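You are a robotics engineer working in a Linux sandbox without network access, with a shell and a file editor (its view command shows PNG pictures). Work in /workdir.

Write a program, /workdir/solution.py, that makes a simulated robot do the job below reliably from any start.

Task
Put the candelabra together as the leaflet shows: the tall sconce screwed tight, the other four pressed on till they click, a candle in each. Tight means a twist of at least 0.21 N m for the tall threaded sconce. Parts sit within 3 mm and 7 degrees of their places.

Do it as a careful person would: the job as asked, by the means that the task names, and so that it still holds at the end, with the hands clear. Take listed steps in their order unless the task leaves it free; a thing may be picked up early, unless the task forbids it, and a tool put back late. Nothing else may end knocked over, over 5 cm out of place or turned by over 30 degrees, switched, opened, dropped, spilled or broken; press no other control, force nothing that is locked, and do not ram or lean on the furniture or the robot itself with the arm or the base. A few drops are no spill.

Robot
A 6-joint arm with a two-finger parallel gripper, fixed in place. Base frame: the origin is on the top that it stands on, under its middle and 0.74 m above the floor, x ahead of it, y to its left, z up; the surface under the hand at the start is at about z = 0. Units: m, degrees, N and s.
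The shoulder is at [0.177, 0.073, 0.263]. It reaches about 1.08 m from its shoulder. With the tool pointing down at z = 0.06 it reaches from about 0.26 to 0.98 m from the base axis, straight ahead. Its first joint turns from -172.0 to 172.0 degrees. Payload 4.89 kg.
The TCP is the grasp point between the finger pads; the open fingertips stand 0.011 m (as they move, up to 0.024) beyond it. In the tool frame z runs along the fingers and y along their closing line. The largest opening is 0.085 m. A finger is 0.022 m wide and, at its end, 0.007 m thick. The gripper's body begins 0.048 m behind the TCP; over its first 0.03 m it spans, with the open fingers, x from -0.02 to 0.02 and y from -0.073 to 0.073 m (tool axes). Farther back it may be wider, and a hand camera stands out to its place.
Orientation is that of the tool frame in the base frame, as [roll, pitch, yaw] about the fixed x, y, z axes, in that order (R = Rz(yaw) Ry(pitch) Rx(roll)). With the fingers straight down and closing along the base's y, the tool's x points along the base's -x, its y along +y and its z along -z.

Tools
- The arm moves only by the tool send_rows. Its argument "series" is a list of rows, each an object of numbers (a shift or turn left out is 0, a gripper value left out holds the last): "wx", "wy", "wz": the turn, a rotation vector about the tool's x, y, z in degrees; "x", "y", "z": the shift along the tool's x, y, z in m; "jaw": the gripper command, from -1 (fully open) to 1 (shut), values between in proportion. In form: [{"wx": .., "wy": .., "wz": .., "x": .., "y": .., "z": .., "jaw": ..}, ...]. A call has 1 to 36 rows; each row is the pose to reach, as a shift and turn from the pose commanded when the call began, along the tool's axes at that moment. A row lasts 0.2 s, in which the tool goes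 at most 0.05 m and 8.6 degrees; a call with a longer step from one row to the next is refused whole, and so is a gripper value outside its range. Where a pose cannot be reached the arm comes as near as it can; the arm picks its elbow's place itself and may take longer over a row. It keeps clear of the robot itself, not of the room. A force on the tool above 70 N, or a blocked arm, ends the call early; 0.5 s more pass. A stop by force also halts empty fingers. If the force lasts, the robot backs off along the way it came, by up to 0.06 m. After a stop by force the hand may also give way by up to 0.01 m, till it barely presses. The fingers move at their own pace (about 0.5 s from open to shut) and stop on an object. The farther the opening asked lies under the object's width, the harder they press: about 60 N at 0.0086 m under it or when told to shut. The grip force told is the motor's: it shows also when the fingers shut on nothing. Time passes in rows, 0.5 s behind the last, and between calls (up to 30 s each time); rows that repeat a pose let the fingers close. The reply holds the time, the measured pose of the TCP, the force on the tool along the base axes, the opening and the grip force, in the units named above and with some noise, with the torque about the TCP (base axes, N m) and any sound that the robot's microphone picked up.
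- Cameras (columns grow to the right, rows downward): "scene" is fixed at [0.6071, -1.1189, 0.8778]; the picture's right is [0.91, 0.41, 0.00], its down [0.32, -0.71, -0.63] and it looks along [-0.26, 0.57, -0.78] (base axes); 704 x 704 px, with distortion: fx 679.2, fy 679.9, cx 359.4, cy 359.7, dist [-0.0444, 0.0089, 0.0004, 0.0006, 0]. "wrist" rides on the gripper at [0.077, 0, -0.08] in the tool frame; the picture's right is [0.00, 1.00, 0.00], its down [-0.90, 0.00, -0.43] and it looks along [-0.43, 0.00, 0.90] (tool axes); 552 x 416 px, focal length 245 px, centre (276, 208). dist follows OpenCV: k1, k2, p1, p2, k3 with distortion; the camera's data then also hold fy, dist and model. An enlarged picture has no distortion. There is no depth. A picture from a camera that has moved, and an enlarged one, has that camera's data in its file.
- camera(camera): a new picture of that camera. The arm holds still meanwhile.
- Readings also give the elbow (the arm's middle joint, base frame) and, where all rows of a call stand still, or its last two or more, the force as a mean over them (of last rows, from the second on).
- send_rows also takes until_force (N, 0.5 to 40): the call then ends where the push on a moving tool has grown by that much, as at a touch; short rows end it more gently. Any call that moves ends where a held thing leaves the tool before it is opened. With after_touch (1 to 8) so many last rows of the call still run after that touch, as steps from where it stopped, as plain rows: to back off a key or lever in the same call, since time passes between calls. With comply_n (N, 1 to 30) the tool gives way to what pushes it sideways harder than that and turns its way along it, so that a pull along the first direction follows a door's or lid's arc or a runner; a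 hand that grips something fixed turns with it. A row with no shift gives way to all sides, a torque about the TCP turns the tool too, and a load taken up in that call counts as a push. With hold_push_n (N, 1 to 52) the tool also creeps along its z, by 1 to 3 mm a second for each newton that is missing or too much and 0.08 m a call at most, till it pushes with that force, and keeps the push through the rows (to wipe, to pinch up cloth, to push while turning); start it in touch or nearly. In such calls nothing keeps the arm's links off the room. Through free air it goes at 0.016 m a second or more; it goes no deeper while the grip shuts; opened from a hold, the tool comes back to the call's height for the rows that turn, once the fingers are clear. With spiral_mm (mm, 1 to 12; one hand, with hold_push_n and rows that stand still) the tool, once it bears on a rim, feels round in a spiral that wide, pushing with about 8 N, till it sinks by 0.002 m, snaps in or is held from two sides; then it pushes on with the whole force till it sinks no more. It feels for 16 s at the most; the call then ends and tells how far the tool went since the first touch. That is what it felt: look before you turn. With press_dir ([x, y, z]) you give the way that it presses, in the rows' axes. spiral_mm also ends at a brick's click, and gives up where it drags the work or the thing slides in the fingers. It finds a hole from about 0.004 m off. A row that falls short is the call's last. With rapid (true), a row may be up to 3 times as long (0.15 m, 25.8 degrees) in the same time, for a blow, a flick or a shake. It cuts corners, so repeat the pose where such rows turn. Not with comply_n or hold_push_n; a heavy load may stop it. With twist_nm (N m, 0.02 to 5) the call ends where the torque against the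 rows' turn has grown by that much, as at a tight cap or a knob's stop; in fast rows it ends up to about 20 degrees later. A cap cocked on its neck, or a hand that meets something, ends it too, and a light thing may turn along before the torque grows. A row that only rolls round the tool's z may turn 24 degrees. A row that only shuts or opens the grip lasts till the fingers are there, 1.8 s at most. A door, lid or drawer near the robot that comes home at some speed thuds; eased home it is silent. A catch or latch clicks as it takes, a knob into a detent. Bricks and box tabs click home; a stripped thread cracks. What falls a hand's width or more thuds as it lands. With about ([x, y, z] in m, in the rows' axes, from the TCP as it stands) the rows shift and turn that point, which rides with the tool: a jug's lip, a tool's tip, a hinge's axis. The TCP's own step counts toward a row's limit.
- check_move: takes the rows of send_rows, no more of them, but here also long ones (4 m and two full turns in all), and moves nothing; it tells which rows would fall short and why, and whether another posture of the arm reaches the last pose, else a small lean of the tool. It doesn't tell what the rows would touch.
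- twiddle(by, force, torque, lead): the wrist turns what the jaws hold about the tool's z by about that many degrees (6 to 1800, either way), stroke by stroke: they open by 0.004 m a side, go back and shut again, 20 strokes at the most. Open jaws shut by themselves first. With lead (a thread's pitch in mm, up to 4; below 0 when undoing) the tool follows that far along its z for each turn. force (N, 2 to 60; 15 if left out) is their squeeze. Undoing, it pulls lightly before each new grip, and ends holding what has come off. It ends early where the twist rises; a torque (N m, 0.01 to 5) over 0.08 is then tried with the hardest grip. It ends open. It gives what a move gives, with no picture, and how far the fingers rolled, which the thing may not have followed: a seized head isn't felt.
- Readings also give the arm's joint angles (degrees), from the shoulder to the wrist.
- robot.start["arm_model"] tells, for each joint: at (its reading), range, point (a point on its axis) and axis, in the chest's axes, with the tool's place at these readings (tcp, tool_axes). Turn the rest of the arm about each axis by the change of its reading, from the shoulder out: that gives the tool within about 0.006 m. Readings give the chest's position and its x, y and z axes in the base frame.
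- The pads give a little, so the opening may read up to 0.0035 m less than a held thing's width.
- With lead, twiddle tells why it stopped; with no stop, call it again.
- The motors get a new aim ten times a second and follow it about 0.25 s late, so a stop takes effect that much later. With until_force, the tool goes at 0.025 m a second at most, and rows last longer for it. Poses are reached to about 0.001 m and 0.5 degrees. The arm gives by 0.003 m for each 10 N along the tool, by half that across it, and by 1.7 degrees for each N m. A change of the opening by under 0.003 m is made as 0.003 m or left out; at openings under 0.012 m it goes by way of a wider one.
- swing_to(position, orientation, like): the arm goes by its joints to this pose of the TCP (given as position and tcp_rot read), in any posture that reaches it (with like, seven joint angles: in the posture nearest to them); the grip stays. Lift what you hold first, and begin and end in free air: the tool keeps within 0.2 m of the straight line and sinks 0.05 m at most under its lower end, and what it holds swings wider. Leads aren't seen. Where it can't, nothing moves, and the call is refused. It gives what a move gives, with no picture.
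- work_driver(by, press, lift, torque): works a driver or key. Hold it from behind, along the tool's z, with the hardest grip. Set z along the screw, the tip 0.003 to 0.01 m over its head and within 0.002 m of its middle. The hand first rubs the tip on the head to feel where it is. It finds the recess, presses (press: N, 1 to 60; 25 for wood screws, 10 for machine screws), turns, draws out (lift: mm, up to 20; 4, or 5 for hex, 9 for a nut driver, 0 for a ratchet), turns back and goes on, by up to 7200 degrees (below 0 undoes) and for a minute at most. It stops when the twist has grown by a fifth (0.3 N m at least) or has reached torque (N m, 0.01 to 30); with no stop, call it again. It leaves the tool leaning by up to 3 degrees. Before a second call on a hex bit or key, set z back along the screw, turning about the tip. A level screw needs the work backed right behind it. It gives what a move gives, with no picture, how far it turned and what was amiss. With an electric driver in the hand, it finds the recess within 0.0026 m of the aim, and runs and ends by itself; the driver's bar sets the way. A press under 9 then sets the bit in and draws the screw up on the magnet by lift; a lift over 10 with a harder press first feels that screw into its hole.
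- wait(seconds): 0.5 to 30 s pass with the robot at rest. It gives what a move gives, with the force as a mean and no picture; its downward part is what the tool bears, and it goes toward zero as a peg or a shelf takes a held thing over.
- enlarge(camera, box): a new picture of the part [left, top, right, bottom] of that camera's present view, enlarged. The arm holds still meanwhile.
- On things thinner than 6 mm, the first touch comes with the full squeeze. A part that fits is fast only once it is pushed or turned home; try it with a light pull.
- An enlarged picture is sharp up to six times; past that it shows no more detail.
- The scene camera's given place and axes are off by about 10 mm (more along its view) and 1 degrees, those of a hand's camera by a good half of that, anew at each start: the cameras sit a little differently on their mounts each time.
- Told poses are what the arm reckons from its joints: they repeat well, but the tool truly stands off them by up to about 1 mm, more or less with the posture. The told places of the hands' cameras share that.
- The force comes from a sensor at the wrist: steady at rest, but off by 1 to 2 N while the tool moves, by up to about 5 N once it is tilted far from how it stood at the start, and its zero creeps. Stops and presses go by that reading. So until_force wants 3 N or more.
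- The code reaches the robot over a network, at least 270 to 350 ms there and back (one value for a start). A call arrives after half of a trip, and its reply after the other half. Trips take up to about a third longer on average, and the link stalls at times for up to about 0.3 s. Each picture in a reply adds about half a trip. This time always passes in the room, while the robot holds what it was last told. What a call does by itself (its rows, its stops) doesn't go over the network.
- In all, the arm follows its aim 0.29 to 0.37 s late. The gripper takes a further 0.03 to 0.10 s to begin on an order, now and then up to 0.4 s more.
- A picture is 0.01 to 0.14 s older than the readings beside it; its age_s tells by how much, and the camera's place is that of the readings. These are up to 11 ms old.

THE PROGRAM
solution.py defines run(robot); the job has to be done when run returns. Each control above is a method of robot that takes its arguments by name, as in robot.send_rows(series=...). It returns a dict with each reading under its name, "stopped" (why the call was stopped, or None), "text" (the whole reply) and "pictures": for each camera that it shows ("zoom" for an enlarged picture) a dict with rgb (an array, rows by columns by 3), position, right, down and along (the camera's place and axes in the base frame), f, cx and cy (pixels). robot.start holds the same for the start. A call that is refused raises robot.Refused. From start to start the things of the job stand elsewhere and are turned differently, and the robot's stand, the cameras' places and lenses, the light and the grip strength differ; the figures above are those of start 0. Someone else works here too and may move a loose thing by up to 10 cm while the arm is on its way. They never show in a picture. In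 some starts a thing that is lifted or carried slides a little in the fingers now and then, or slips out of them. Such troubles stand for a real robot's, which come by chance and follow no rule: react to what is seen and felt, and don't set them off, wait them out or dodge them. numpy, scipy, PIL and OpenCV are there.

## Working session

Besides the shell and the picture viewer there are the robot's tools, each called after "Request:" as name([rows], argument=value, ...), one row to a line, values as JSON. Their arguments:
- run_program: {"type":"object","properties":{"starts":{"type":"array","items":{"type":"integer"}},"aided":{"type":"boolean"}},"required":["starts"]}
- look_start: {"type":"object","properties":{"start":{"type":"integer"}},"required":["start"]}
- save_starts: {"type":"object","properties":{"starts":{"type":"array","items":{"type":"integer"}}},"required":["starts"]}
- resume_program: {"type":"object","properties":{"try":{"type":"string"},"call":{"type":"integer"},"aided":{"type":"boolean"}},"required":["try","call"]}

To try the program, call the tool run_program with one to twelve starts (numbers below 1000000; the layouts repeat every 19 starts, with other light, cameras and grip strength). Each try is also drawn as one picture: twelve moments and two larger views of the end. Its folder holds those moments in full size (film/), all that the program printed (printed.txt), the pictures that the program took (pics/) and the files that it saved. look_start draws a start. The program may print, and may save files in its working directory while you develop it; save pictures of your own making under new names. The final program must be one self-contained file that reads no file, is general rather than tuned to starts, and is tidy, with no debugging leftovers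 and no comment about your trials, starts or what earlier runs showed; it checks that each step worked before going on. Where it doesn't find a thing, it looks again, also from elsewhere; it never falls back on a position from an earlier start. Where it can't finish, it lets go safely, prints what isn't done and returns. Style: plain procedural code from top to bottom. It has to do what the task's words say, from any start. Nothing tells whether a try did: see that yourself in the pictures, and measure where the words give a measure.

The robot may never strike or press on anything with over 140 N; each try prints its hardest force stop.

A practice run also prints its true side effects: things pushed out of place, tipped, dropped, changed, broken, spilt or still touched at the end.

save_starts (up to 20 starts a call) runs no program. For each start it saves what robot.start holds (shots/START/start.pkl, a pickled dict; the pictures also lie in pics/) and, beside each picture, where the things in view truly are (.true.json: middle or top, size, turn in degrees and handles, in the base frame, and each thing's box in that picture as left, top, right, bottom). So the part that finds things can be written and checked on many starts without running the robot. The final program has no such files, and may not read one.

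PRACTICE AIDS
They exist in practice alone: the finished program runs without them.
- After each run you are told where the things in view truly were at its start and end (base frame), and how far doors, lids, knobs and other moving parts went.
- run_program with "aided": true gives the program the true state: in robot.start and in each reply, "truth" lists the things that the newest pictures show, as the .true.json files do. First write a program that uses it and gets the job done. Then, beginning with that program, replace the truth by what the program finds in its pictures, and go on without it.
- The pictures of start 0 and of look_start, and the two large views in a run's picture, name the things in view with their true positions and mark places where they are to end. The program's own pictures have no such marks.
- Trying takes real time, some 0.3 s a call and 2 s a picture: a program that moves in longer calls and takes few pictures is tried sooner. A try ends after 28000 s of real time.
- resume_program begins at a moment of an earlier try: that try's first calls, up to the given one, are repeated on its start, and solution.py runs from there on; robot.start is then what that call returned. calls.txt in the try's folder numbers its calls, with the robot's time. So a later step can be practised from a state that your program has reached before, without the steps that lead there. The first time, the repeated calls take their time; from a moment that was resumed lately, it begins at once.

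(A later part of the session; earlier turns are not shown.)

Request:
run_program(starts=[99,101,102,103,104,105,106,107,108,109,110,111])

```text
start 99: the program ran to its end; ended at 1477 s after 499 calls; force stops 0; side effects: none; picture: runs/058_start99/film.png
truly, at the start (base frame, m): iron candelabra foot middle [0.306, -0.462, 0.069], turned -99.0 degrees; long cross arm middle [0.215, -0.72, 0.018], turned 90.0 degrees; short red candle middle [0.38, -0.285, 0.068], turned 90.0 degrees; short red candle middle [0.38, -0.225, 0.068], turned 90.0 degrees; short cross arm middle [0.22, -0.265, 0.018], turned 90.0 degrees; short red candle middle [0.38, -0.165, 0.068], turned 90.0 degrees; short red candle middle [0.315, -0.255, 0.068], turned 90.0 degrees; oak spacer bead middle [0.502, -0.715, 0.016], turned 154.0 degrees; short red candle middle [0.315, -0.195, 0.068], turned 90.0 degrees; drip sconce middle [0.301, -0.816, 0.026], turned 99.0 degrees; drip sconce middle [0.401, -0.826, 0.026], turned -140.0 degrees; drip sconce middle [0.38, -0.745, 0.026], turned 90.0 degrees; drip sconce middle [0.363, -0.595, 0.026], turned -59.0 degrees; tall threaded sconce middle [0.474, -0.379, 0.015], turned 8.0 degrees; blue felt board middle [0.295, -0.5, 0.018], turned 90.0 degrees; candelabra leaflet middle [0.017, -0.494, 0.133], turned 88.0 degrees
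truly, at the end (base frame, m): iron candelabra foot middle [0.306, -0.462, 0.069], turned -99.0 degrees; long cross arm middle [0.306, -0.462, 0.073], turned 171.0 degrees; short red candle middle [0.414, -0.48, 0.142], turned 81.0 degrees; short red candle middle [0.318, -0.388, 0.184], turned 66.0 degrees; short cross arm middle [0.307, -0.462, 0.115], turned 81.0 degrees; short red candle middle [0.307, -0.462, 0.193], turned 56.0 degrees; short red candle middle [0.197, -0.445, 0.142], turned 67.0 degrees; oak spacer bead middle [0.307, -0.462, 0.091], turned 148.0 degrees; short red candle middle [0.294, -0.537, 0.184], turned 82.0 degrees; drip sconce middle [0.197, -0.445, 0.092], turned 96.0 degrees; drip sconce middle [0.415, -0.48, 0.092], turned -142.0 degrees; drip sconce middle [0.319, -0.387, 0.134], turned 97.0 degrees; drip sconce middle [0.294, -0.537, 0.134], turned -70.0 degrees; tall threaded sconce middle [0.306, -0.462, 0.138], turned 72.0 degrees; blue felt board middle [0.295, -0.5, 0.018], turned 90.0 degrees; candelabra leaflet middle [0.017, -0.494, 0.133], turned 88.0 degrees
Trying again: the short arm slipped out of the fingers.
Trying again: the short arm slipped out of the fingers.
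The candelabra is put together.

start 101: the program ran to its end; ended at 1364 s after 511 calls; force stops 0; side effects: none; picture: runs/058_start101/film.png
truly, at the start (base frame, m): iron candelabra foot middle [0.376, -0.522, 0.069], turned -71.0 degrees; long cross arm middle [0.215, -0.77, 0.018], turned 90.0 degrees; short red candle middle [0.38, -0.335, 0.068], turned 90.0 degrees; short red candle middle [0.38, -0.275, 0.068], turned 90.0 degrees; short cross arm middle [0.22, -0.315, 0.018], turned 90.0 degrees; short red candle middle [0.38, -0.215, 0.068], turned 90.0 degrees; short red candle middle [0.315, -0.305, 0.068], turned 90.0 degrees; oak spacer bead middle [0.3, -0.75, 0.025], turned 90.0 degrees; short red candle middle [0.315, -0.245, 0.068], turned 90.0 degrees; drip sconce middle [0.32, -0.88, 0.026], turned -129.0 degrees; drip sconce middle [0.488, -0.883, 0.017], turned 38.0 degrees; drip sconce middle [0.38, -0.795, 0.026], turned 90.0 degrees; drip sconce middle [0.431, -0.667, 0.017], turned 151.0 degrees; tall threaded sconce middle [0.231, -0.182, 0.024], turned 83.0 degrees
truly, at the end (base frame, m): iron candelabra foot middle [0.499, -0.499, 0.06], turned -75.0 degrees; long cross arm middle [0.5, -0.499, 0.064], turned 15.0 degrees; short red candle middle [0.394, -0.527, 0.133], turned 89.0 degrees; short red candle middle [0.607, -0.471, 0.133], turned 106.0 degrees; short cross arm middle [0.5, -0.499, 0.106], turned 105.0 degrees; short red candle middle [0.52, -0.573, 0.175], turned 89.0 degrees; short red candle middle [0.481, -0.426, 0.175], turned 105.0 degrees; oak spacer bead middle [0.499, -0.499, 0.082], turned 112.0 degrees; short red candle middle [0.5, -0.499, 0.184], turned 92.0 degrees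; drip sconce middle [0.394, -0.528, 0.083], turned -167.0 degrees; drip sconce middle [0.606, -0.471, 0.083], turned 151.0 degrees; drip sconce middle [0.48, -0.426, 0.125], turned 108.0 degrees; drip sconce middle [0.519, -0.573, 0.125], turned 168.0 degrees; tall threaded sconce middle [0.499, -0.499, 0.129], turned 136.0 degrees; blue felt board middle [0.295, -0.55, 0.018], turned 90.0 degrees
The candelabra is put together.

start 102: the program ran to its end; ended at 1188 s after 445 calls; force stops 0; side effects: none; picture: runs/058_start102/film.png
truly, at the start (base frame, m): iron candelabra foot middle [0.412, -0.564, 0.069], turned -160.0 degrees; long cross arm middle [0.2, -0.842, 0.018], turned 93.0 degrees; short red candle middle [0.379, -0.352, 0.068], turned 90.0 degrees; short red candle middle [0.379, -0.292, 0.068], turned 90.0 degrees; short cross arm middle [0.219, -0.349, 0.018], turned 87.0 degrees; short red candle middle [0.378, -0.232, 0.068], turned 90.0 degrees; short red candle middle [0.314, -0.323, 0.068], turned 90.0 degrees; oak spacer bead middle [0.32, -0.709, 0.025], turned -144.0 degrees; short red candle middle [0.313, -0.263, 0.068], turned 90.0 degrees; drip sconce middle [0.308, -0.853, 0.026], turned 90.0 degrees; drip sconce middle [0.384, -0.892, 0.026], turned 90.0 degrees; drip sconce middle [0.414, -0.807, 0.026], turned -96.0 degrees; drip sconce middle [0.412, -0.71, 0.026], turned 10.0 degrees; tall threaded sconce middle [0.282, -0.512, 0.024], turned 135.0 degrees; candelabra leaflet middle [0.039, -0.612, 0.133], turned 86.0 degrees; blue felt board middle [0.296, -0.568, 0.018], turned 90.0 degrees
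truly, at the end (base frame, m): iron candelabra foot middle [0.499, -0.5, 0.06], turned -180.0 degrees; long cross arm middle [0.499, -0.5, 0.065], turned 90.0 degrees; short red candle middle [0.5, -0.39, 0.133], turned 105.0 degrees; short red candle middle [0.499, -0.61, 0.133], turned 89.0 degrees; short cross arm middle [0.499, -0.5, 0.106], turned 180.0 degrees; short red candle middle [0.575, -0.501, 0.175], turned 90.0 degrees; short red candle middle [0.423, -0.5, 0.175], turned 89.0 degrees; oak spacer bead middle [0.499, -0.501, 0.082], turned -129.0 degrees; short red candle middle [0.499, -0.5, 0.184], turned 100.0 degrees; drip sconce middle [0.499, -0.39, 0.083], turned 106.0 degrees; drip sconce middle [0.499, -0.61, 0.083], turned 38.0 degrees; drip sconce middle [0.423, -0.5, 0.125], turned -91.0 degrees; drip sconce middle [0.575, -0.501, 0.125], turned 27.0 degrees; tall threaded sconce middle [0.499, -0.5, 0.129], turned -80.0 degrees; blue felt board middle [0.296, -0.568, 0.018], turned 90.0 degrees
The candelabra is put together.

start 103: the program ran to its end; ended at 1155 s after 422 calls; force stops 0; side effects: none; picture: runs/058_start103/film.png
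truly, at the start (base frame, m): iron candelabra foot middle [0.313, -0.535, 0.069], turned 7.0 degrees; long cross arm middle [0.191, -0.782, 0.018], turned -102.0 degrees; short red candle middle [0.38, -0.335, 0.068], turned 90.0 degrees; short red candle middle [0.38, -0.275, 0.068], turned 90.0 degrees; short cross arm middle [0.22, -0.315, 0.018], turned 90.0 degrees; short red candle middle [0.38, -0.215, 0.068], turned 90.0 degrees; short red candle middle [0.315, -0.305, 0.068], turned 90.0 degrees; oak spacer bead middle [0.312, -0.693, 0.025], turned -58.0 degrees; short red candle middle [0.315, -0.245, 0.068], turned 90.0 degrees; drip sconce middle [0.31, -0.872, 0.026], turned 114.0 degrees; drip sconce middle [0.311, -0.794, 0.026], turned -142.0 degrees; drip sconce middle [0.562, -0.805, 0.017], turned -48.0 degrees; drip sconce middle [0.389, -0.678, 0.026], turned 90.0 degrees; tall threaded sconce middle [0.411, -0.378, 0.024], turned 172.0 degrees; candelabra leaflet middle [0.02, -0.603, 0.133], turned 91.0 degrees
truly, at the end (base frame, m): iron candelabra foot middle [0.313, -0.535, 0.069], turned 7.0 degrees; long cross arm middle [0.313, -0.536, 0.073], turned -174.0 degrees; short red candle middle [0.423, -0.523, 0.142], turned 83.0 degrees; short red candle middle [0.305, -0.46, 0.184], turned 66.0 degrees; short cross arm middle [0.313, -0.536, 0.115], turned 96.0 degrees; short red candle middle [0.313, -0.536, 0.193], turned 61.0 degrees; short red candle middle [0.204, -0.548, 0.142], turned 67.0 degrees; oak spacer bead middle [0.313, -0.535, 0.091], turned -56.0 degrees; short red candle middle [0.321, -0.611, 0.184], turned 81.0 degrees; drip sconce middle [0.204, -0.548, 0.092], turned 113.0 degrees; drip sconce middle [0.305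, -0.46, 0.134], turned -143.0 degrees; drip sconce middle [0.422, -0.523, 0.092], turned -40.0 degrees; drip sconce middle [0.321, -0.611, 0.134], turned 82.0 degrees; tall threaded sconce middle [0.313, -0.535, 0.138], turned 74.0 degrees; blue felt board middle [0.295, -0.55, 0.018], turned 90.0 degrees; candelabra leaflet middle [0.02, -0.603, 0.133], turned 91.0 degrees
The candelabra is put together.

start 104: the program ran to its end; ended at 1258 s after 469 calls; force stops 0; side effects: none; picture: runs/058_start104/film.png
truly, at the start (base frame, m): iron candelabra foot middle [0.393, -0.571, 0.069], turned -115.0 degrees; long cross arm middle [0.215, -0.77, 0.018], turned 90.0 degrees; short red candle middle [0.38, -0.335, 0.068], turned 90.0 degrees; short red candle middle [0.38, -0.275, 0.068], turned 90.0 degrees; short cross arm middle [0.22, -0.315, 0.018], turned 90.0 degrees; short red candle middle [0.38, -0.215, 0.068], turned 90.0 degrees; short red candle middle [0.315, -0.305, 0.068], turned 90.0 degrees; oak spacer bead middle [0.327, -0.729, 0.025], turned 11.0 degrees; short red candle middle [0.315, -0.245, 0.068], turned 90.0 degrees; drip sconce middle [0.305, -0.835, 0.026], turned 90.0 degrees; drip sconce middle [0.435, -0.865, 0.017], turned 141.0 degrees; drip sconce middle [0.38, -0.795, 0.026], turned 90.0 degrees; drip sconce middle [0.451, -0.748, 0.017], turned 119.0 degrees; tall threaded sconce middle [0.237, -0.182, 0.024], turned 42.0 degrees; candelabra leaflet middle [0.013, -0.56, 0.133], turned 90.0 degrees; blue felt board middle [0.295, -0.55, 0.018], turned 90.0 degrees
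truly, at the end (base frame, m): iron candelabra foot middle [0.501, -0.5, 0.06], turned -105.0 degrees; long cross arm middle [0.501, -0.501, 0.064], turned 75.0 degrees; short red candle middle [0.53, -0.394, 0.133], turned 104.0 degrees; short red candle middle [0.574, -0.52, 0.175], turned 88.0 degrees; short cross arm middle [0.501, -0.5, 0.106], turned 164.0 degrees; short red candle middle [0.501, -0.5, 0.184], turned 77.0 degrees; short red candle middle [0.427, -0.48, 0.175], turned 89.0 degrees; oak spacer bead middle [0.5, -0.5, 0.082], turned 32.0 degrees; short red candle middle [0.472, -0.607, 0.133], turned 113.0 degrees; drip sconce middle [0.53, -0.394, 0.083], turned 120.0 degrees; drip sconce middle [0.472, -0.607, 0.083], turned 149.0 degrees; drip sconce middle [0.427, -0.48, 0.125], turned 92.0 degrees; drip sconce middle [0.574, -0.521, 0.125], turned 140.0 degrees; tall threaded sconce middle [0.501, -0.5, 0.129], turned -72.0 degrees; blue felt board middle [0.295, -0.55, 0.018], turned 90.0 degrees
The candelabra is put together.

start 105: the program ran to its end; ended at 1166 s after 434 calls; force stops 0; side effects: none; picture: runs/058_start105/film.png
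truly, at the start (base frame, m): iron candelabra foot middle [0.336, -0.53, 0.069], turned 108.0 degrees; long cross arm middle [0.215, -0.77, 0.018], turned 90.0 degrees; short red candle middle [0.38, -0.335, 0.068], turned 90.0 degrees; short red candle middle [0.38, -0.275, 0.068], turned 90.0 degrees; short cross arm middle [0.22, -0.315, 0.018], turned 90.0 degrees; short red candle middle [0.38, -0.215, 0.068], turned 90.0 degrees; short red candle middle [0.315, -0.305, 0.068], turned 90.0 degrees; oak spacer bead middle [0.317, -0.695, 0.025], turned -161.0 degrees; short red candle middle [0.315, -0.245, 0.068], turned 90.0 degrees; drip sconce middle [0.308, -0.812, 0.026], turned 9.0 degrees; drip sconce middle [0.502, -0.898, 0.017], turned -120.0 degrees; drip sconce middle [0.433, -0.826, 0.017], turned 177.0 degrees; drip sconce middle [0.414, -0.708, 0.026], turned 67.0 degrees; tall threaded sconce middle [0.372, -0.391, 0.024], turned -121.0 degrees
truly, at the end (base frame, m): iron candelabra foot middle [0.336, -0.53, 0.069], turned 108.0 degrees; long cross arm middle [0.336, -0.53, 0.073], turned 17.0 degrees; short red candle middle [0.441, -0.498, 0.142], turned 92.0 degrees; short red candle middle [0.313, -0.458, 0.184], turned 76.0 degrees; short cross arm middle [0.335, -0.53, 0.115], turned 107.0 degrees; short red candle middle [0.336, -0.53, 0.193], turned 69.0 degrees; short red candle middle [0.231, -0.563, 0.142], turned 78.0 degrees; oak spacer bead middle [0.335, -0.53, 0.091], turned -155.0 degrees; short red candle middle [0.358, -0.603, 0.184], turned 77.0 degrees; drip sconce middle [0.314, -0.457, 0.134], turned 15.0 degrees; drip sconce middle [0.441, -0.498, 0.092], turned -26.0 degrees; drip sconce middle [0.231, -0.562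, 0.092], turned 164.0 degrees; drip sconce middle [0.357, -0.603, 0.133], turned 65.0 degrees; tall threaded sconce middle [0.336, -0.53, 0.138], turned 158.0 degrees; blue felt board middle [0.295, -0.55, 0.018], turned 90.0 degrees; candelabra leaflet middle [0.016, -0.542, 0.133], turned 91.0 degrees
The candelabra is put together.

start 106: the program ran to its end; ended at 1232 s after 443 calls; force stops 0; side effects: none; picture: runs/058_start106/film.png
truly, at the start (base frame, m): iron candelabra foot middle [0.301, -0.537, 0.069], turned 0.0 degrees; long cross arm middle [0.104, -0.851, 0.018], turned -113.0 degrees; short red candle middle [0.28, -0.335, 0.068], turned 90.0 degrees; short red candle middle [0.28, -0.275, 0.068], turned 90.0 degrees; short cross arm middle [0.12, -0.315, 0.018], turned 90.0 degrees; short red candle middle [0.28, -0.215, 0.068], turned 90.0 degrees; short red candle middle [0.215, -0.305, 0.068], turned 90.0 degrees; oak spacer bead middle [0.2, -0.75, 0.025], turned 90.0 degrees; short red candle middle [0.215, -0.245, 0.068], turned 90.0 degrees; drip sconce middle [0.205, -0.835, 0.026], turned 90.0 degrees; drip sconce middle [0.301, -0.868, 0.026], turned 126.0 degrees; drip sconce middle [0.345, -0.78, 0.017], turned 129.0 degrees; drip sconce middle [0.196, -0.691, 0.026], turned 89.0 degrees; tall threaded sconce middle [0.18, -0.635, 0.024], turned -41.0 degrees; blue felt board middle [0.195, -0.55, 0.018], turned 90.0 degrees
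truly, at the end (base frame, m): iron candelabra foot middle [0.4, -0.54, 0.06], turned 15.0 degrees; long cross arm middle [0.4, -0.54, 0.064], turned -165.0 degrees; short red candle middle [0.507, -0.512, 0.133], turned 107.0 degrees; short red candle middle [0.381, -0.467, 0.175], turned 90.0 degrees; short cross arm middle [0.4, -0.54, 0.106], turned -75.0 degrees; short red candle middle [0.4, -0.54, 0.184], turned 90.0 degrees; short red candle middle [0.294, -0.569, 0.133], turned 90.0 degrees; oak spacer bead middle [0.4, -0.54, 0.082], turned 110.0 degrees; short red candle middle [0.42, -0.614, 0.175], turned 165.0 degrees; drip sconce middle [0.294, -0.569, 0.083], turned 105.0 degrees; drip sconce middle [0.507, -0.512, 0.083], turned 147.0 degrees; drip sconce middle [0.42, -0.614, 0.125], turned 122.0 degrees; drip sconce middle [0.381, -0.467, 0.125], turned 118.0 degrees; tall threaded sconce middle [0.4, -0.54, 0.129], turned -151.0 degrees; blue felt board middle [0.195, -0.55, 0.018], turned 90.0 degrees
The candelabra is put together.

start 107: the program ran to its end; ended at 1401 s after 508 calls; force stops 0; side effects: none; picture: runs/058_start107/film.png
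truly, at the start (base frame, m): iron candelabra foot middle [0.32, -0.55, 0.069], turned 90.0 degrees; long cross arm middle [0.177, -0.805, 0.018], turned 89.0 degrees; short red candle middle [0.38, -0.335, 0.068], turned 90.0 degrees; short red candle middle [0.38, -0.275, 0.068], turned 90.0 degrees; short cross arm middle [0.166, -0.279, 0.017], turned -7.0 degrees; short red candle middle [0.38, -0.215, 0.068], turned 90.0 degrees; short red candle middle [0.315, -0.305, 0.068], turned 90.0 degrees; oak spacer bead middle [0.33, -0.746, 0.025], turned -155.0 degrees; short red candle middle [0.315, -0.245, 0.068], turned 90.0 degrees; drip sconce middle [0.329, -0.871, 0.026], turned 88.0 degrees; drip sconce middle [0.496, -0.891, 0.017], turned -78.0 degrees; drip sconce middle [0.412, -0.784, 0.026], turned 61.0 degrees; drip sconce middle [0.4, -0.667, 0.026], turned 7.0 degrees; tall threaded sconce middle [0.353, -0.408, 0.024], turned 96.0 degrees; candelabra leaflet middle [0.025, -0.581, 0.133], turned 90.0 degrees
truly, at the end (base frame, m): iron candelabra foot middle [0.32, -0.55, 0.069], turned 90.0 degrees; long cross arm middle [0.32, -0.55, 0.073], turned 0.0 degrees; short red candle middle [0.43, -0.551, 0.142], turned 89.0 degrees; short red candle middle [0.321, -0.475, 0.184], turned 74.0 degrees; short cross arm middle [0.32, -0.55, 0.115], turned -90.0 degrees; short red candle middle [0.32, -0.55, 0.193], turned 72.0 degrees; short red candle middle [0.21, -0.55, 0.142], turned 74.0 degrees; oak spacer bead middle [0.32, -0.55, 0.091], turned -149.0 degrees; short red candle middle [0.32, -0.626, 0.184], turned 75.0 degrees; drip sconce middle [0.43, -0.551, 0.092], turned 103.0 degrees; drip sconce middle [0.21, -0.549, 0.092],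 turned -6.0 degrees; drip sconce middle [0.321, -0.474, 0.134], turned 55.0 degrees; drip sconce middle [0.32, -0.626, 0.134], turned 0.0 degrees; tall threaded sconce middle [0.32, -0.55, 0.138], turned 147.0 degrees; blue felt board middle [0.295, -0.55, 0.018], turned 90.0 degrees; candelabra leaflet middle [0.025, -0.581, 0.133], turned 90.0 degrees
Trying again: the tall sconce is not where it was.
The candelabra is put together.

start 108: the program ran to its end; ended at 1617 s after 547 calls; force stops 0; side effects: none; picture: runs/058_start108/film.png
truly, at the start (base frame, m): iron candelabra foot middle [0.365, -0.402, 0.069], turned 151.0 degrees; long cross arm middle [0.162, -0.71, 0.018], turned 80.0 degrees; short red candle middle [0.33, -0.235, 0.068], turned 90.0 degrees; short red candle middle [0.33, -0.175, 0.068], turned 90.0 degrees; short cross arm middle [0.17, -0.215, 0.018], turned 90.0 degrees; short red candle middle [0.33, -0.115, 0.068], turned 90.0 degrees; short red candle middle [0.265, -0.205, 0.068], turned 90.0 degrees; oak spacer bead middle [0.25, -0.65, 0.025], turned 90.0 degrees; short red candle middle [0.265, -0.145, 0.068], turned 90.0 degrees; drip sconce middle [0.252, -0.777, 0.026], turned -39.0 degrees; drip sconce middle [0.35, -0.79, 0.026], turned 41.0 degrees; drip sconce middle [0.396, -0.686, 0.017], turned 48.0 degrees; drip sconce middle [0.338, -0.568, 0.026], turned -70.0 degrees; tall threaded sconce middle [0.213, -0.165, 0.024], turned -55.0 degrees; blue felt board middle [0.245, -0.45, 0.018], turned 90.0 degrees
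truly, at the end (base frame, m): iron candelabra foot middle [0.459, -0.399, 0.06], turned -165.0 degrees; long cross arm middle [0.459, -0.399, 0.064], turned -166.0 degrees; short red candle middle [0.441, -0.326, 0.175], turned 89.0 degrees; short red candle middle [0.566, -0.372, 0.133], turned 94.0 degrees; short cross arm middle [0.46, -0.399, 0.106], turned 104.0 degrees; short red candle middle [0.459, -0.399, 0.184], turned 75.0 degrees; short red candle middle [0.479, -0.473, 0.175], turned 102.0 degrees; oak spacer bead middle [0.459, -0.398, 0.082], turned 116.0 degrees; short red candle middle [0.353, -0.427, 0.133], turned 85.0 degrees; drip sconce middle [0.353, -0.427, 0.083], turned -28.0 degrees; drip sconce middle [0.566, -0.372, 0.083], turned 76.0 degrees; drip sconce middle [0.441, -0.326, 0.125], turned 59.0 degrees; drip sconce middle [0.478, -0.473, 0.125], turned -58.0 degrees; tall threaded sconce middle [0.459, -0.399, 0.129], turned -123.0 degrees; blue felt board middle [0.245, -0.45, 0.018], turned 90.0 degrees
The candelabra is put together.

start 109: the program ran to its end; ended at 1142 s after 434 calls; force stops 0; side effects: none; picture: runs/058_start109/film.png
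truly, at the start (base frame, m): iron candelabra foot middle [0.342, -0.573, 0.069], turned 153.0 degrees; long cross arm middle [0.196, -0.81, 0.018], turned 86.0 degrees; short red candle middle [0.38, -0.335, 0.068], turned 90.0 degrees; short red candle middle [0.38, -0.275, 0.068], turned 90.0 degrees; short cross arm middle [0.22, -0.315, 0.018], turned 90.0 degrees; short red candle middle [0.38, -0.215, 0.068], turned 90.0 degrees; short red candle middle [0.315, -0.305, 0.068], turned 90.0 degrees; oak spacer bead middle [0.3, -0.75, 0.025], turned 90.0 degrees; short red candle middle [0.315, -0.245, 0.068], turned 90.0 degrees; drip sconce middle [0.308, -0.867, 0.026], turned 118.0 degrees; drip sconce middle [0.489, -0.864, 0.017], turned -173.0 degrees; drip sconce middle [0.506, -0.776, 0.017], turned -106.0 degrees; drip sconce middle [0.361, -0.737, 0.026], turned -178.0 degrees; tall threaded sconce middle [0.39, -0.421, 0.024], turned -31.0 degrees; candelabra leaflet middle [0.017, -0.489, 0.133], turned 88.0 degrees; blue felt board middle [0.295, -0.55, 0.018], turned 90.0 degrees
truly, at the end (base frame, m): iron candelabra foot middle [0.342, -0.573, 0.069], turned 154.0 degrees; long cross arm middle [0.342, -0.574, 0.073], turned 154.0 degrees; short red candle middle [0.44, -0.623, 0.142], turned 80.0 degrees; short red candle middle [0.375, -0.505, 0.184], turned 79.0 degrees; short cross arm middle [0.342, -0.573, 0.115], turned 64.0 degrees; short red candle middle [0.342, -0.574, 0.193], turned 68.0 degrees; short red candle middle [0.244, -0.525, 0.142], turned 79.0 degrees; oak spacer bead middle [0.342, -0.573, 0.091], turned 95.0 degrees; short red candle middle [0.308, -0.641, 0.184], turned 79.0 degrees; drip sconce middle [0.243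, -0.525, 0.092], turned 109.0 degrees; drip sconce middle [0.44, -0.623, 0.092], turned -27.0 degrees; drip sconce middle [0.375, -0.505, 0.134], turned -107.0 degrees; drip sconce middle [0.309, -0.641, 0.134], turned 175.0 degrees; tall threaded sconce middle [0.342, -0.573, 0.138], turned -51.0 degrees; blue felt board middle [0.295, -0.55, 0.018], turned 90.0 degrees
The candelabra is put together.

start 110: the program ran to its end; ended at 1473 s after 522 calls; force stops 0; side effects: none; picture: runs/058_start110/film.png
truly, at the start (base frame, m): iron candelabra foot middle [0.621, 0.175, 0.069], turned -140.0 degrees; long cross arm middle [0.35, 0.076, 0.018], turned -137.0 degrees; short red candle middle [0.81, 0.272, 0.068], turned 45.0 degrees; short red candle middle [0.852, 0.315, 0.068], turned 45.0 degrees; short cross arm middle [0.711, 0.4, 0.018], turned 45.0 degrees; short red candle middle [0.894, 0.357, 0.068], turned 45.0 degrees; short red candle middle [0.785, 0.339, 0.068], turned 45.0 degrees; oak spacer bead middle [0.621, -0.056, 0.016], turned 118.0 degrees; short red candle middle [0.827, 0.382, 0.068], turned 45.0 degrees; drip sconce middle [0.449, -0.144, 0.026], turned -125.0 degrees; drip sconce middle [0.358, -0.066, 0.026], turned -138.0 degrees; drip sconce middle [0.506, -0.084, 0.026], turned -87.0 degrees; drip sconce middle [0.528, 0.079, 0.026], turned -33.0 degrees; tall threaded sconce middle [0.78, 0.395, 0.024], turned 23.0 degrees; candelabra leaflet middle [0.425, 0.399, 0.133], turned 47.0 degrees; blue felt board middle [0.598, 0.18, 0.018], turned 45.0 degrees
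truly, at the end (base frame, m): iron candelabra foot middle [0.8, 0.06, 0.06], turned -135.0 degrees; long cross arm middle [0.8, 0.06, 0.065], turned 135.0 degrees; short red candle middle [0.723, 0.138, 0.133], turned 31.0 degrees; short red candle middle [0.878, -0.018, 0.133], turned 28.0 degrees; short cross arm middle [0.8, 0.06, 0.106], turned 45.0 degrees; short red candle middle [0.746, 0.006, 0.175], turned 19.0 degrees; short red candle middle [0.854, 0.113, 0.175], turned 29.0 degrees; oak spacer bead middle [0.8, 0.059, 0.082], turned 126.0 degrees; short red candle middle [0.8, 0.06, 0.184], turned 21.0 degrees; drip sconce middle [0.878, -0.018, 0.083], turned -88.0 degrees; drip sconce middle [0.723, 0.138, 0.083], turned -104.0 degrees; drip sconce middle [0.854, 0.113, 0.125], turned -61.0 degrees; drip sconce middle [0.746, 0.007, 0.125], turned -33.0 degrees; tall threaded sconce middle [0.8, 0.06, 0.129], turned -69.0 degrees; blue felt board middle [0.598, 0.18, 0.018], turned 45.0 degrees
Trying again: the fingers did not close on the drip sconce as they should.
The candelabra is put together.

start 111: the program ran to its end; ended at 1266 s after 457 calls; force stops 0; side effects: none; picture: runs/058_start111/film.png
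truly, at the start (base frame, m): iron candelabra foot middle [0.43, -0.538, 0.068], turned -106.0 degrees; long cross arm middle [0.212, -0.774, 0.018], turned 90.0 degrees; short red candle middle [0.38, -0.34, 0.068], turned 90.0 degrees; short red candle middle [0.38, -0.28, 0.068], turned 90.0 degrees; short cross arm middle [0.22, -0.319, 0.018], turned 90.0 degrees; short red candle middle [0.381, -0.22, 0.068], turned 90.0 degrees; short red candle middle [0.315, -0.309, 0.068], turned 90.0 degrees; oak spacer bead middle [0.304, -0.687, 0.025], turned 68.0 degrees; short red candle middle [0.315, -0.249, 0.068], turned 90.0 degrees; drip sconce middle [0.298, -0.823, 0.026], turned -134.0 degrees; drip sconce middle [0.377, -0.88, 0.026], turned 90.0 degrees; drip sconce middle [0.432, -0.789, 0.019], turned 38.0 degrees; drip sconce middle [0.378, -0.72, 0.026], turned 90.0 degrees; tall threaded sconce middle [0.452, -0.343, 0.015], turned 7.0 degrees; candelabra leaflet middle [0.017, -0.554, 0.133], turned 91.0 degrees; blue felt board middle [0.294, -0.554, 0.018], turned 90.0 degrees
truly, at the end (base frame, m): iron candelabra foot middle [0.501, -0.559, 0.06], turned -90.0 degrees; long cross arm middle [0.501, -0.56, 0.064], turned 180.0 degrees; short red candle middle [0.391, -0.559, 0.133], turned 89.0 degrees; short red candle middle [0.611, -0.56, 0.133], turned 90.0 degrees; short cross arm middle [0.501, -0.559, 0.106], turned 89.0 degrees; short red candle middle [0.501, -0.559, 0.184], turned 76.0 degrees; short red candle middle [0.502, -0.484, 0.175], turned 105.0 degrees; oak spacer bead middle [0.501, -0.559, 0.082], turned 92.0 degrees; short red candle middle [0.5, -0.635, 0.175], turned 89.0 degrees; drip sconce middle [0.611, -0.56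, 0.083], turned -103.0 degrees; drip sconce middle [0.391, -0.559, 0.083], turned 88.0 degrees; drip sconce middle [0.502, -0.483, 0.125], turned 122.0 degrees; drip sconce middle [0.5, -0.635, 0.125], turned 96.0 degrees; tall threaded sconce middle [0.501, -0.559, 0.129], turned -92.0 degrees; blue felt board middle [0.294, -0.554, 0.018], turned 90.0 degrees
The candelabra is put together.
```

```bash
cd /workdir; cp solution.py bak/solution_058.py; ls runs/058_start110 runs/058_start110/film | head -40; head -c 1500 runs/058_start110/calls.txt; echo; grep -n -iE "twiddle|twist" runs/058_start110/calls.txt | cut -c1-300
```

```text
runs/058_start110:
calls.txt
film
film.png
pics
printed.txt
solution.py

runs/058_start110/film:
00_0s.png
01_78s.png
02_113s.png
03_172s.png
04_250s.png
05_356s.png
06_441s.png
07_626s.png
08_908s.png
09_1188s.png
10_1319s.png
11_1473s.png
1 2.1 s send_rows
2 4.8 s send_rows
3 5.3 s enlarge
4 11.1 s send_rows
5 11.5 s enlarge
6 14.9 s send_rows
7 15.3 s enlarge
8 18.4 s send_rows
9 18.8 s enlarge
10 21.7 s send_rows
11 22.3 s enlarge
12 27.1 s send_rows
13 27.5 s enlarge
14 30.9 s send_rows
15 31.3 s enlarge
16 65.1 s send_rows
17 65.5 s enlarge
18 77.5 s send_rows
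19 77.9 s enlarge
20 87.8 s send_rows
21 88.2 s enlarge
22 94.9 s send_rows
23 95.3 s enlarge
24 99.6 s send_rows
25 103.6 s send_rows
26 104.0 s enlarge
27 108.0 s send_rows
28 108.4 s enlarge
29 112.7 s send_rows
30 116.8 s send_rows
31 117.2 s enlarge
32 122.5 s send_rows
33 122.8 s enlarge
34 127.5 s send_rows
35 127.9 s enlarge
36 132.0 s send_rows
37 132.4 s enlarge
38 138.1 s send_rows
39 143.5 s send_rows
40 143.9 s enlarge
41 150.9 s send_rows
42 153.4 s send_rows
43 153.8 s enlarge
44 158.6 s send_rows
45 160.0 s send_rows
46 162.2 s send_rows
47 171.8 s send_rows
48 174.8 s send_rows
49 176.2 s send_rows
50 180.6 s send_rows
51 182.3 s send_rows
52 182.6 s enlarge
53 187.0 s send_rows
54 191.0 s send_rows
55 191.4 s enlarge
56 195.5 s send_rows
57 195.8 s enlarge
58 200.2 s send_rows
59 204.2 s send_rows
60 204.6 s enlarge
61 207.6 s send_rows
62 208.0 s enlarge
63 211.4 s send_rows
64 211.8 s enlarge
65 215.3 s send_rows
66 215.7 s enlarge
67 220.7 s send_rows
68 225.3 s send_rows
69 225.7 s enlarge
70 231.9 s send_rows
71 232.3 s enlarge
72 236.4 s send_rows
73 236.8 s enlarge
74 250.0 s send_rows
75 253.8 s send_rows
76 254.2 s enlarge

218:218 663.1 s twiddle
219:219 693.4 s twiddle
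220:220 724.8 s twiddle
221:221 754.8 s twiddle
222:222 768.0 s twiddle
```

View /workdir/runs/058_start110/film.png

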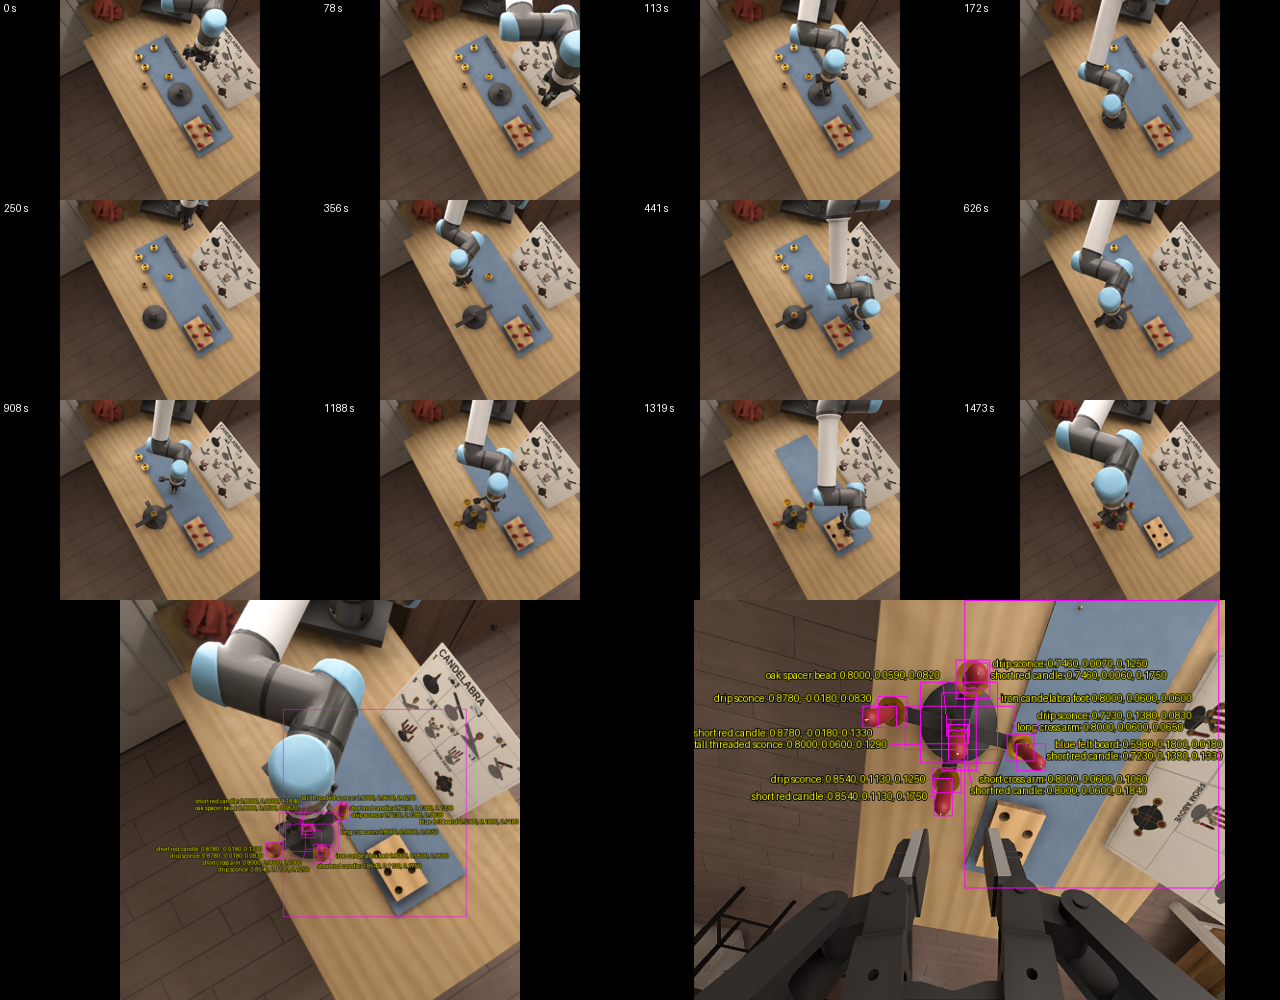

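```bash
cd /workdir; cmp solution.py bak/solution_058.py && echo same; wc -l solution.py; grep -E "twid|twist_nm|snap|click" runs/056_start79/trace.txt | cut -c1-330 | head -30
```

```text
same
1652 solution.py
 345 1152.4 twid n1 {'by': 360, 'force': 30, 'torque': 0.42, 'lead': 1.25}  -> p[ 459.9 -539.9  151.3] r[179.8  -0.2   1. ] f[-0.2  0.4 -0.4] t[-0.03, 0.0, 0.0] w42.8 g0  
 346 1181.7 twid n1 {'by': 360, 'force': 30, 'torque': 0.42, 'lead': 1.25}  -> p[ 459.7 -540.   150.1] r[179.4  -0.2   1.2] f[ 0.1 -0.1 -0. ] t[0.01, 0.04, -0.02] w43.5 g0  
 347 1211.0 twid n1 {'by': 360, 'force': 30, 'torque': 0.42, 'lead': 1.25}  -> p[ 459.7 -539.9  148.7] r[179.3  -0.1   1.4] f[ 0.  -0.1 -0.3] t[-0.02, -0.03, -0.01] w43.5 g0  
 348 1240.2 twid n1 {'by': 360, 'force': 30, 'torque': 0.42, 'lead': 1.25}  -> p[ 459.7 -540.2  147.6] r[179.7   0.5   1.7] f[ 0.2  0.  -0.2] t[-0.05, 0.05, -0.01] w42.5 g0  
 349 1253.1 twid n1 {'by': 360, 'force': 30, 'torque': 0.42, 'lead': 1.25}  -> p[ 459.8 -540.1  147.6] r[179.8   0.5 -12.2] f[ 0.3  0.2 -0.2] t[-0.06, 0.03, 0.02] w42.5 g0  the twist at the wrist rose to the torque asked for
 351 1256.4 send n29 {'twist_nm': 0.4}  -> p[ 459.9 -540.1  147.7] r[179.9   0.4 -13. ] f[ 0.3  1.3 -0.3] t[-0.49, 0.02, -0.19] w27.9 g52  stopped in row 4: the torque grew by the amount asked; the commanded p
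 410 1398.5 send n12 {'press_dir': [-0.0, 0.0, 1.0], 'hold_push_n': 24, 'comply_n': 3}  -> p[ 422.6 -606.4  147.4] r[-179.8   -0.4 -104.7] f[-0.7  2.5 23. ] t[0.06, 0.06, -0.01] w27.2 g53 snap 
 509 1649.9 send n12 {'press_dir': [0.0, -0.0, 1.0], 'hold_push_n': 36, 'comply_n': 3}  -> p[ 496.9 -474.   143.9] r[179.7   0.1  14.9] f[-1.3  2.3 34.9] t[0.14, 0.04, 0.0] w27.5 g53 snap 
 562 1782.9 send n12 {'press_dir': [-0.0, -0.01, 1.0], 'hold_push_n': 30, 'comply_n': 3}  -> p[ 556.1 -592.7  104.4] r[179.2  -0.1  43.8] f[-0.8  2.2 28.7] t[0.08, 0.1, 0.03] w26.9 g53 snap 
 597 1864.8 send n12 {'press_dir': [-0.0, -0.0, 1.0], 'hold_push_n': 30, 'comply_n': 3}  -> p[ 363.6 -486.7  104.1] r[179.8   0.2 105.6] f[-0.3  2.4 28.1] t[-0.02, 0.0, 0.08] w26.9 g53 snap 
```

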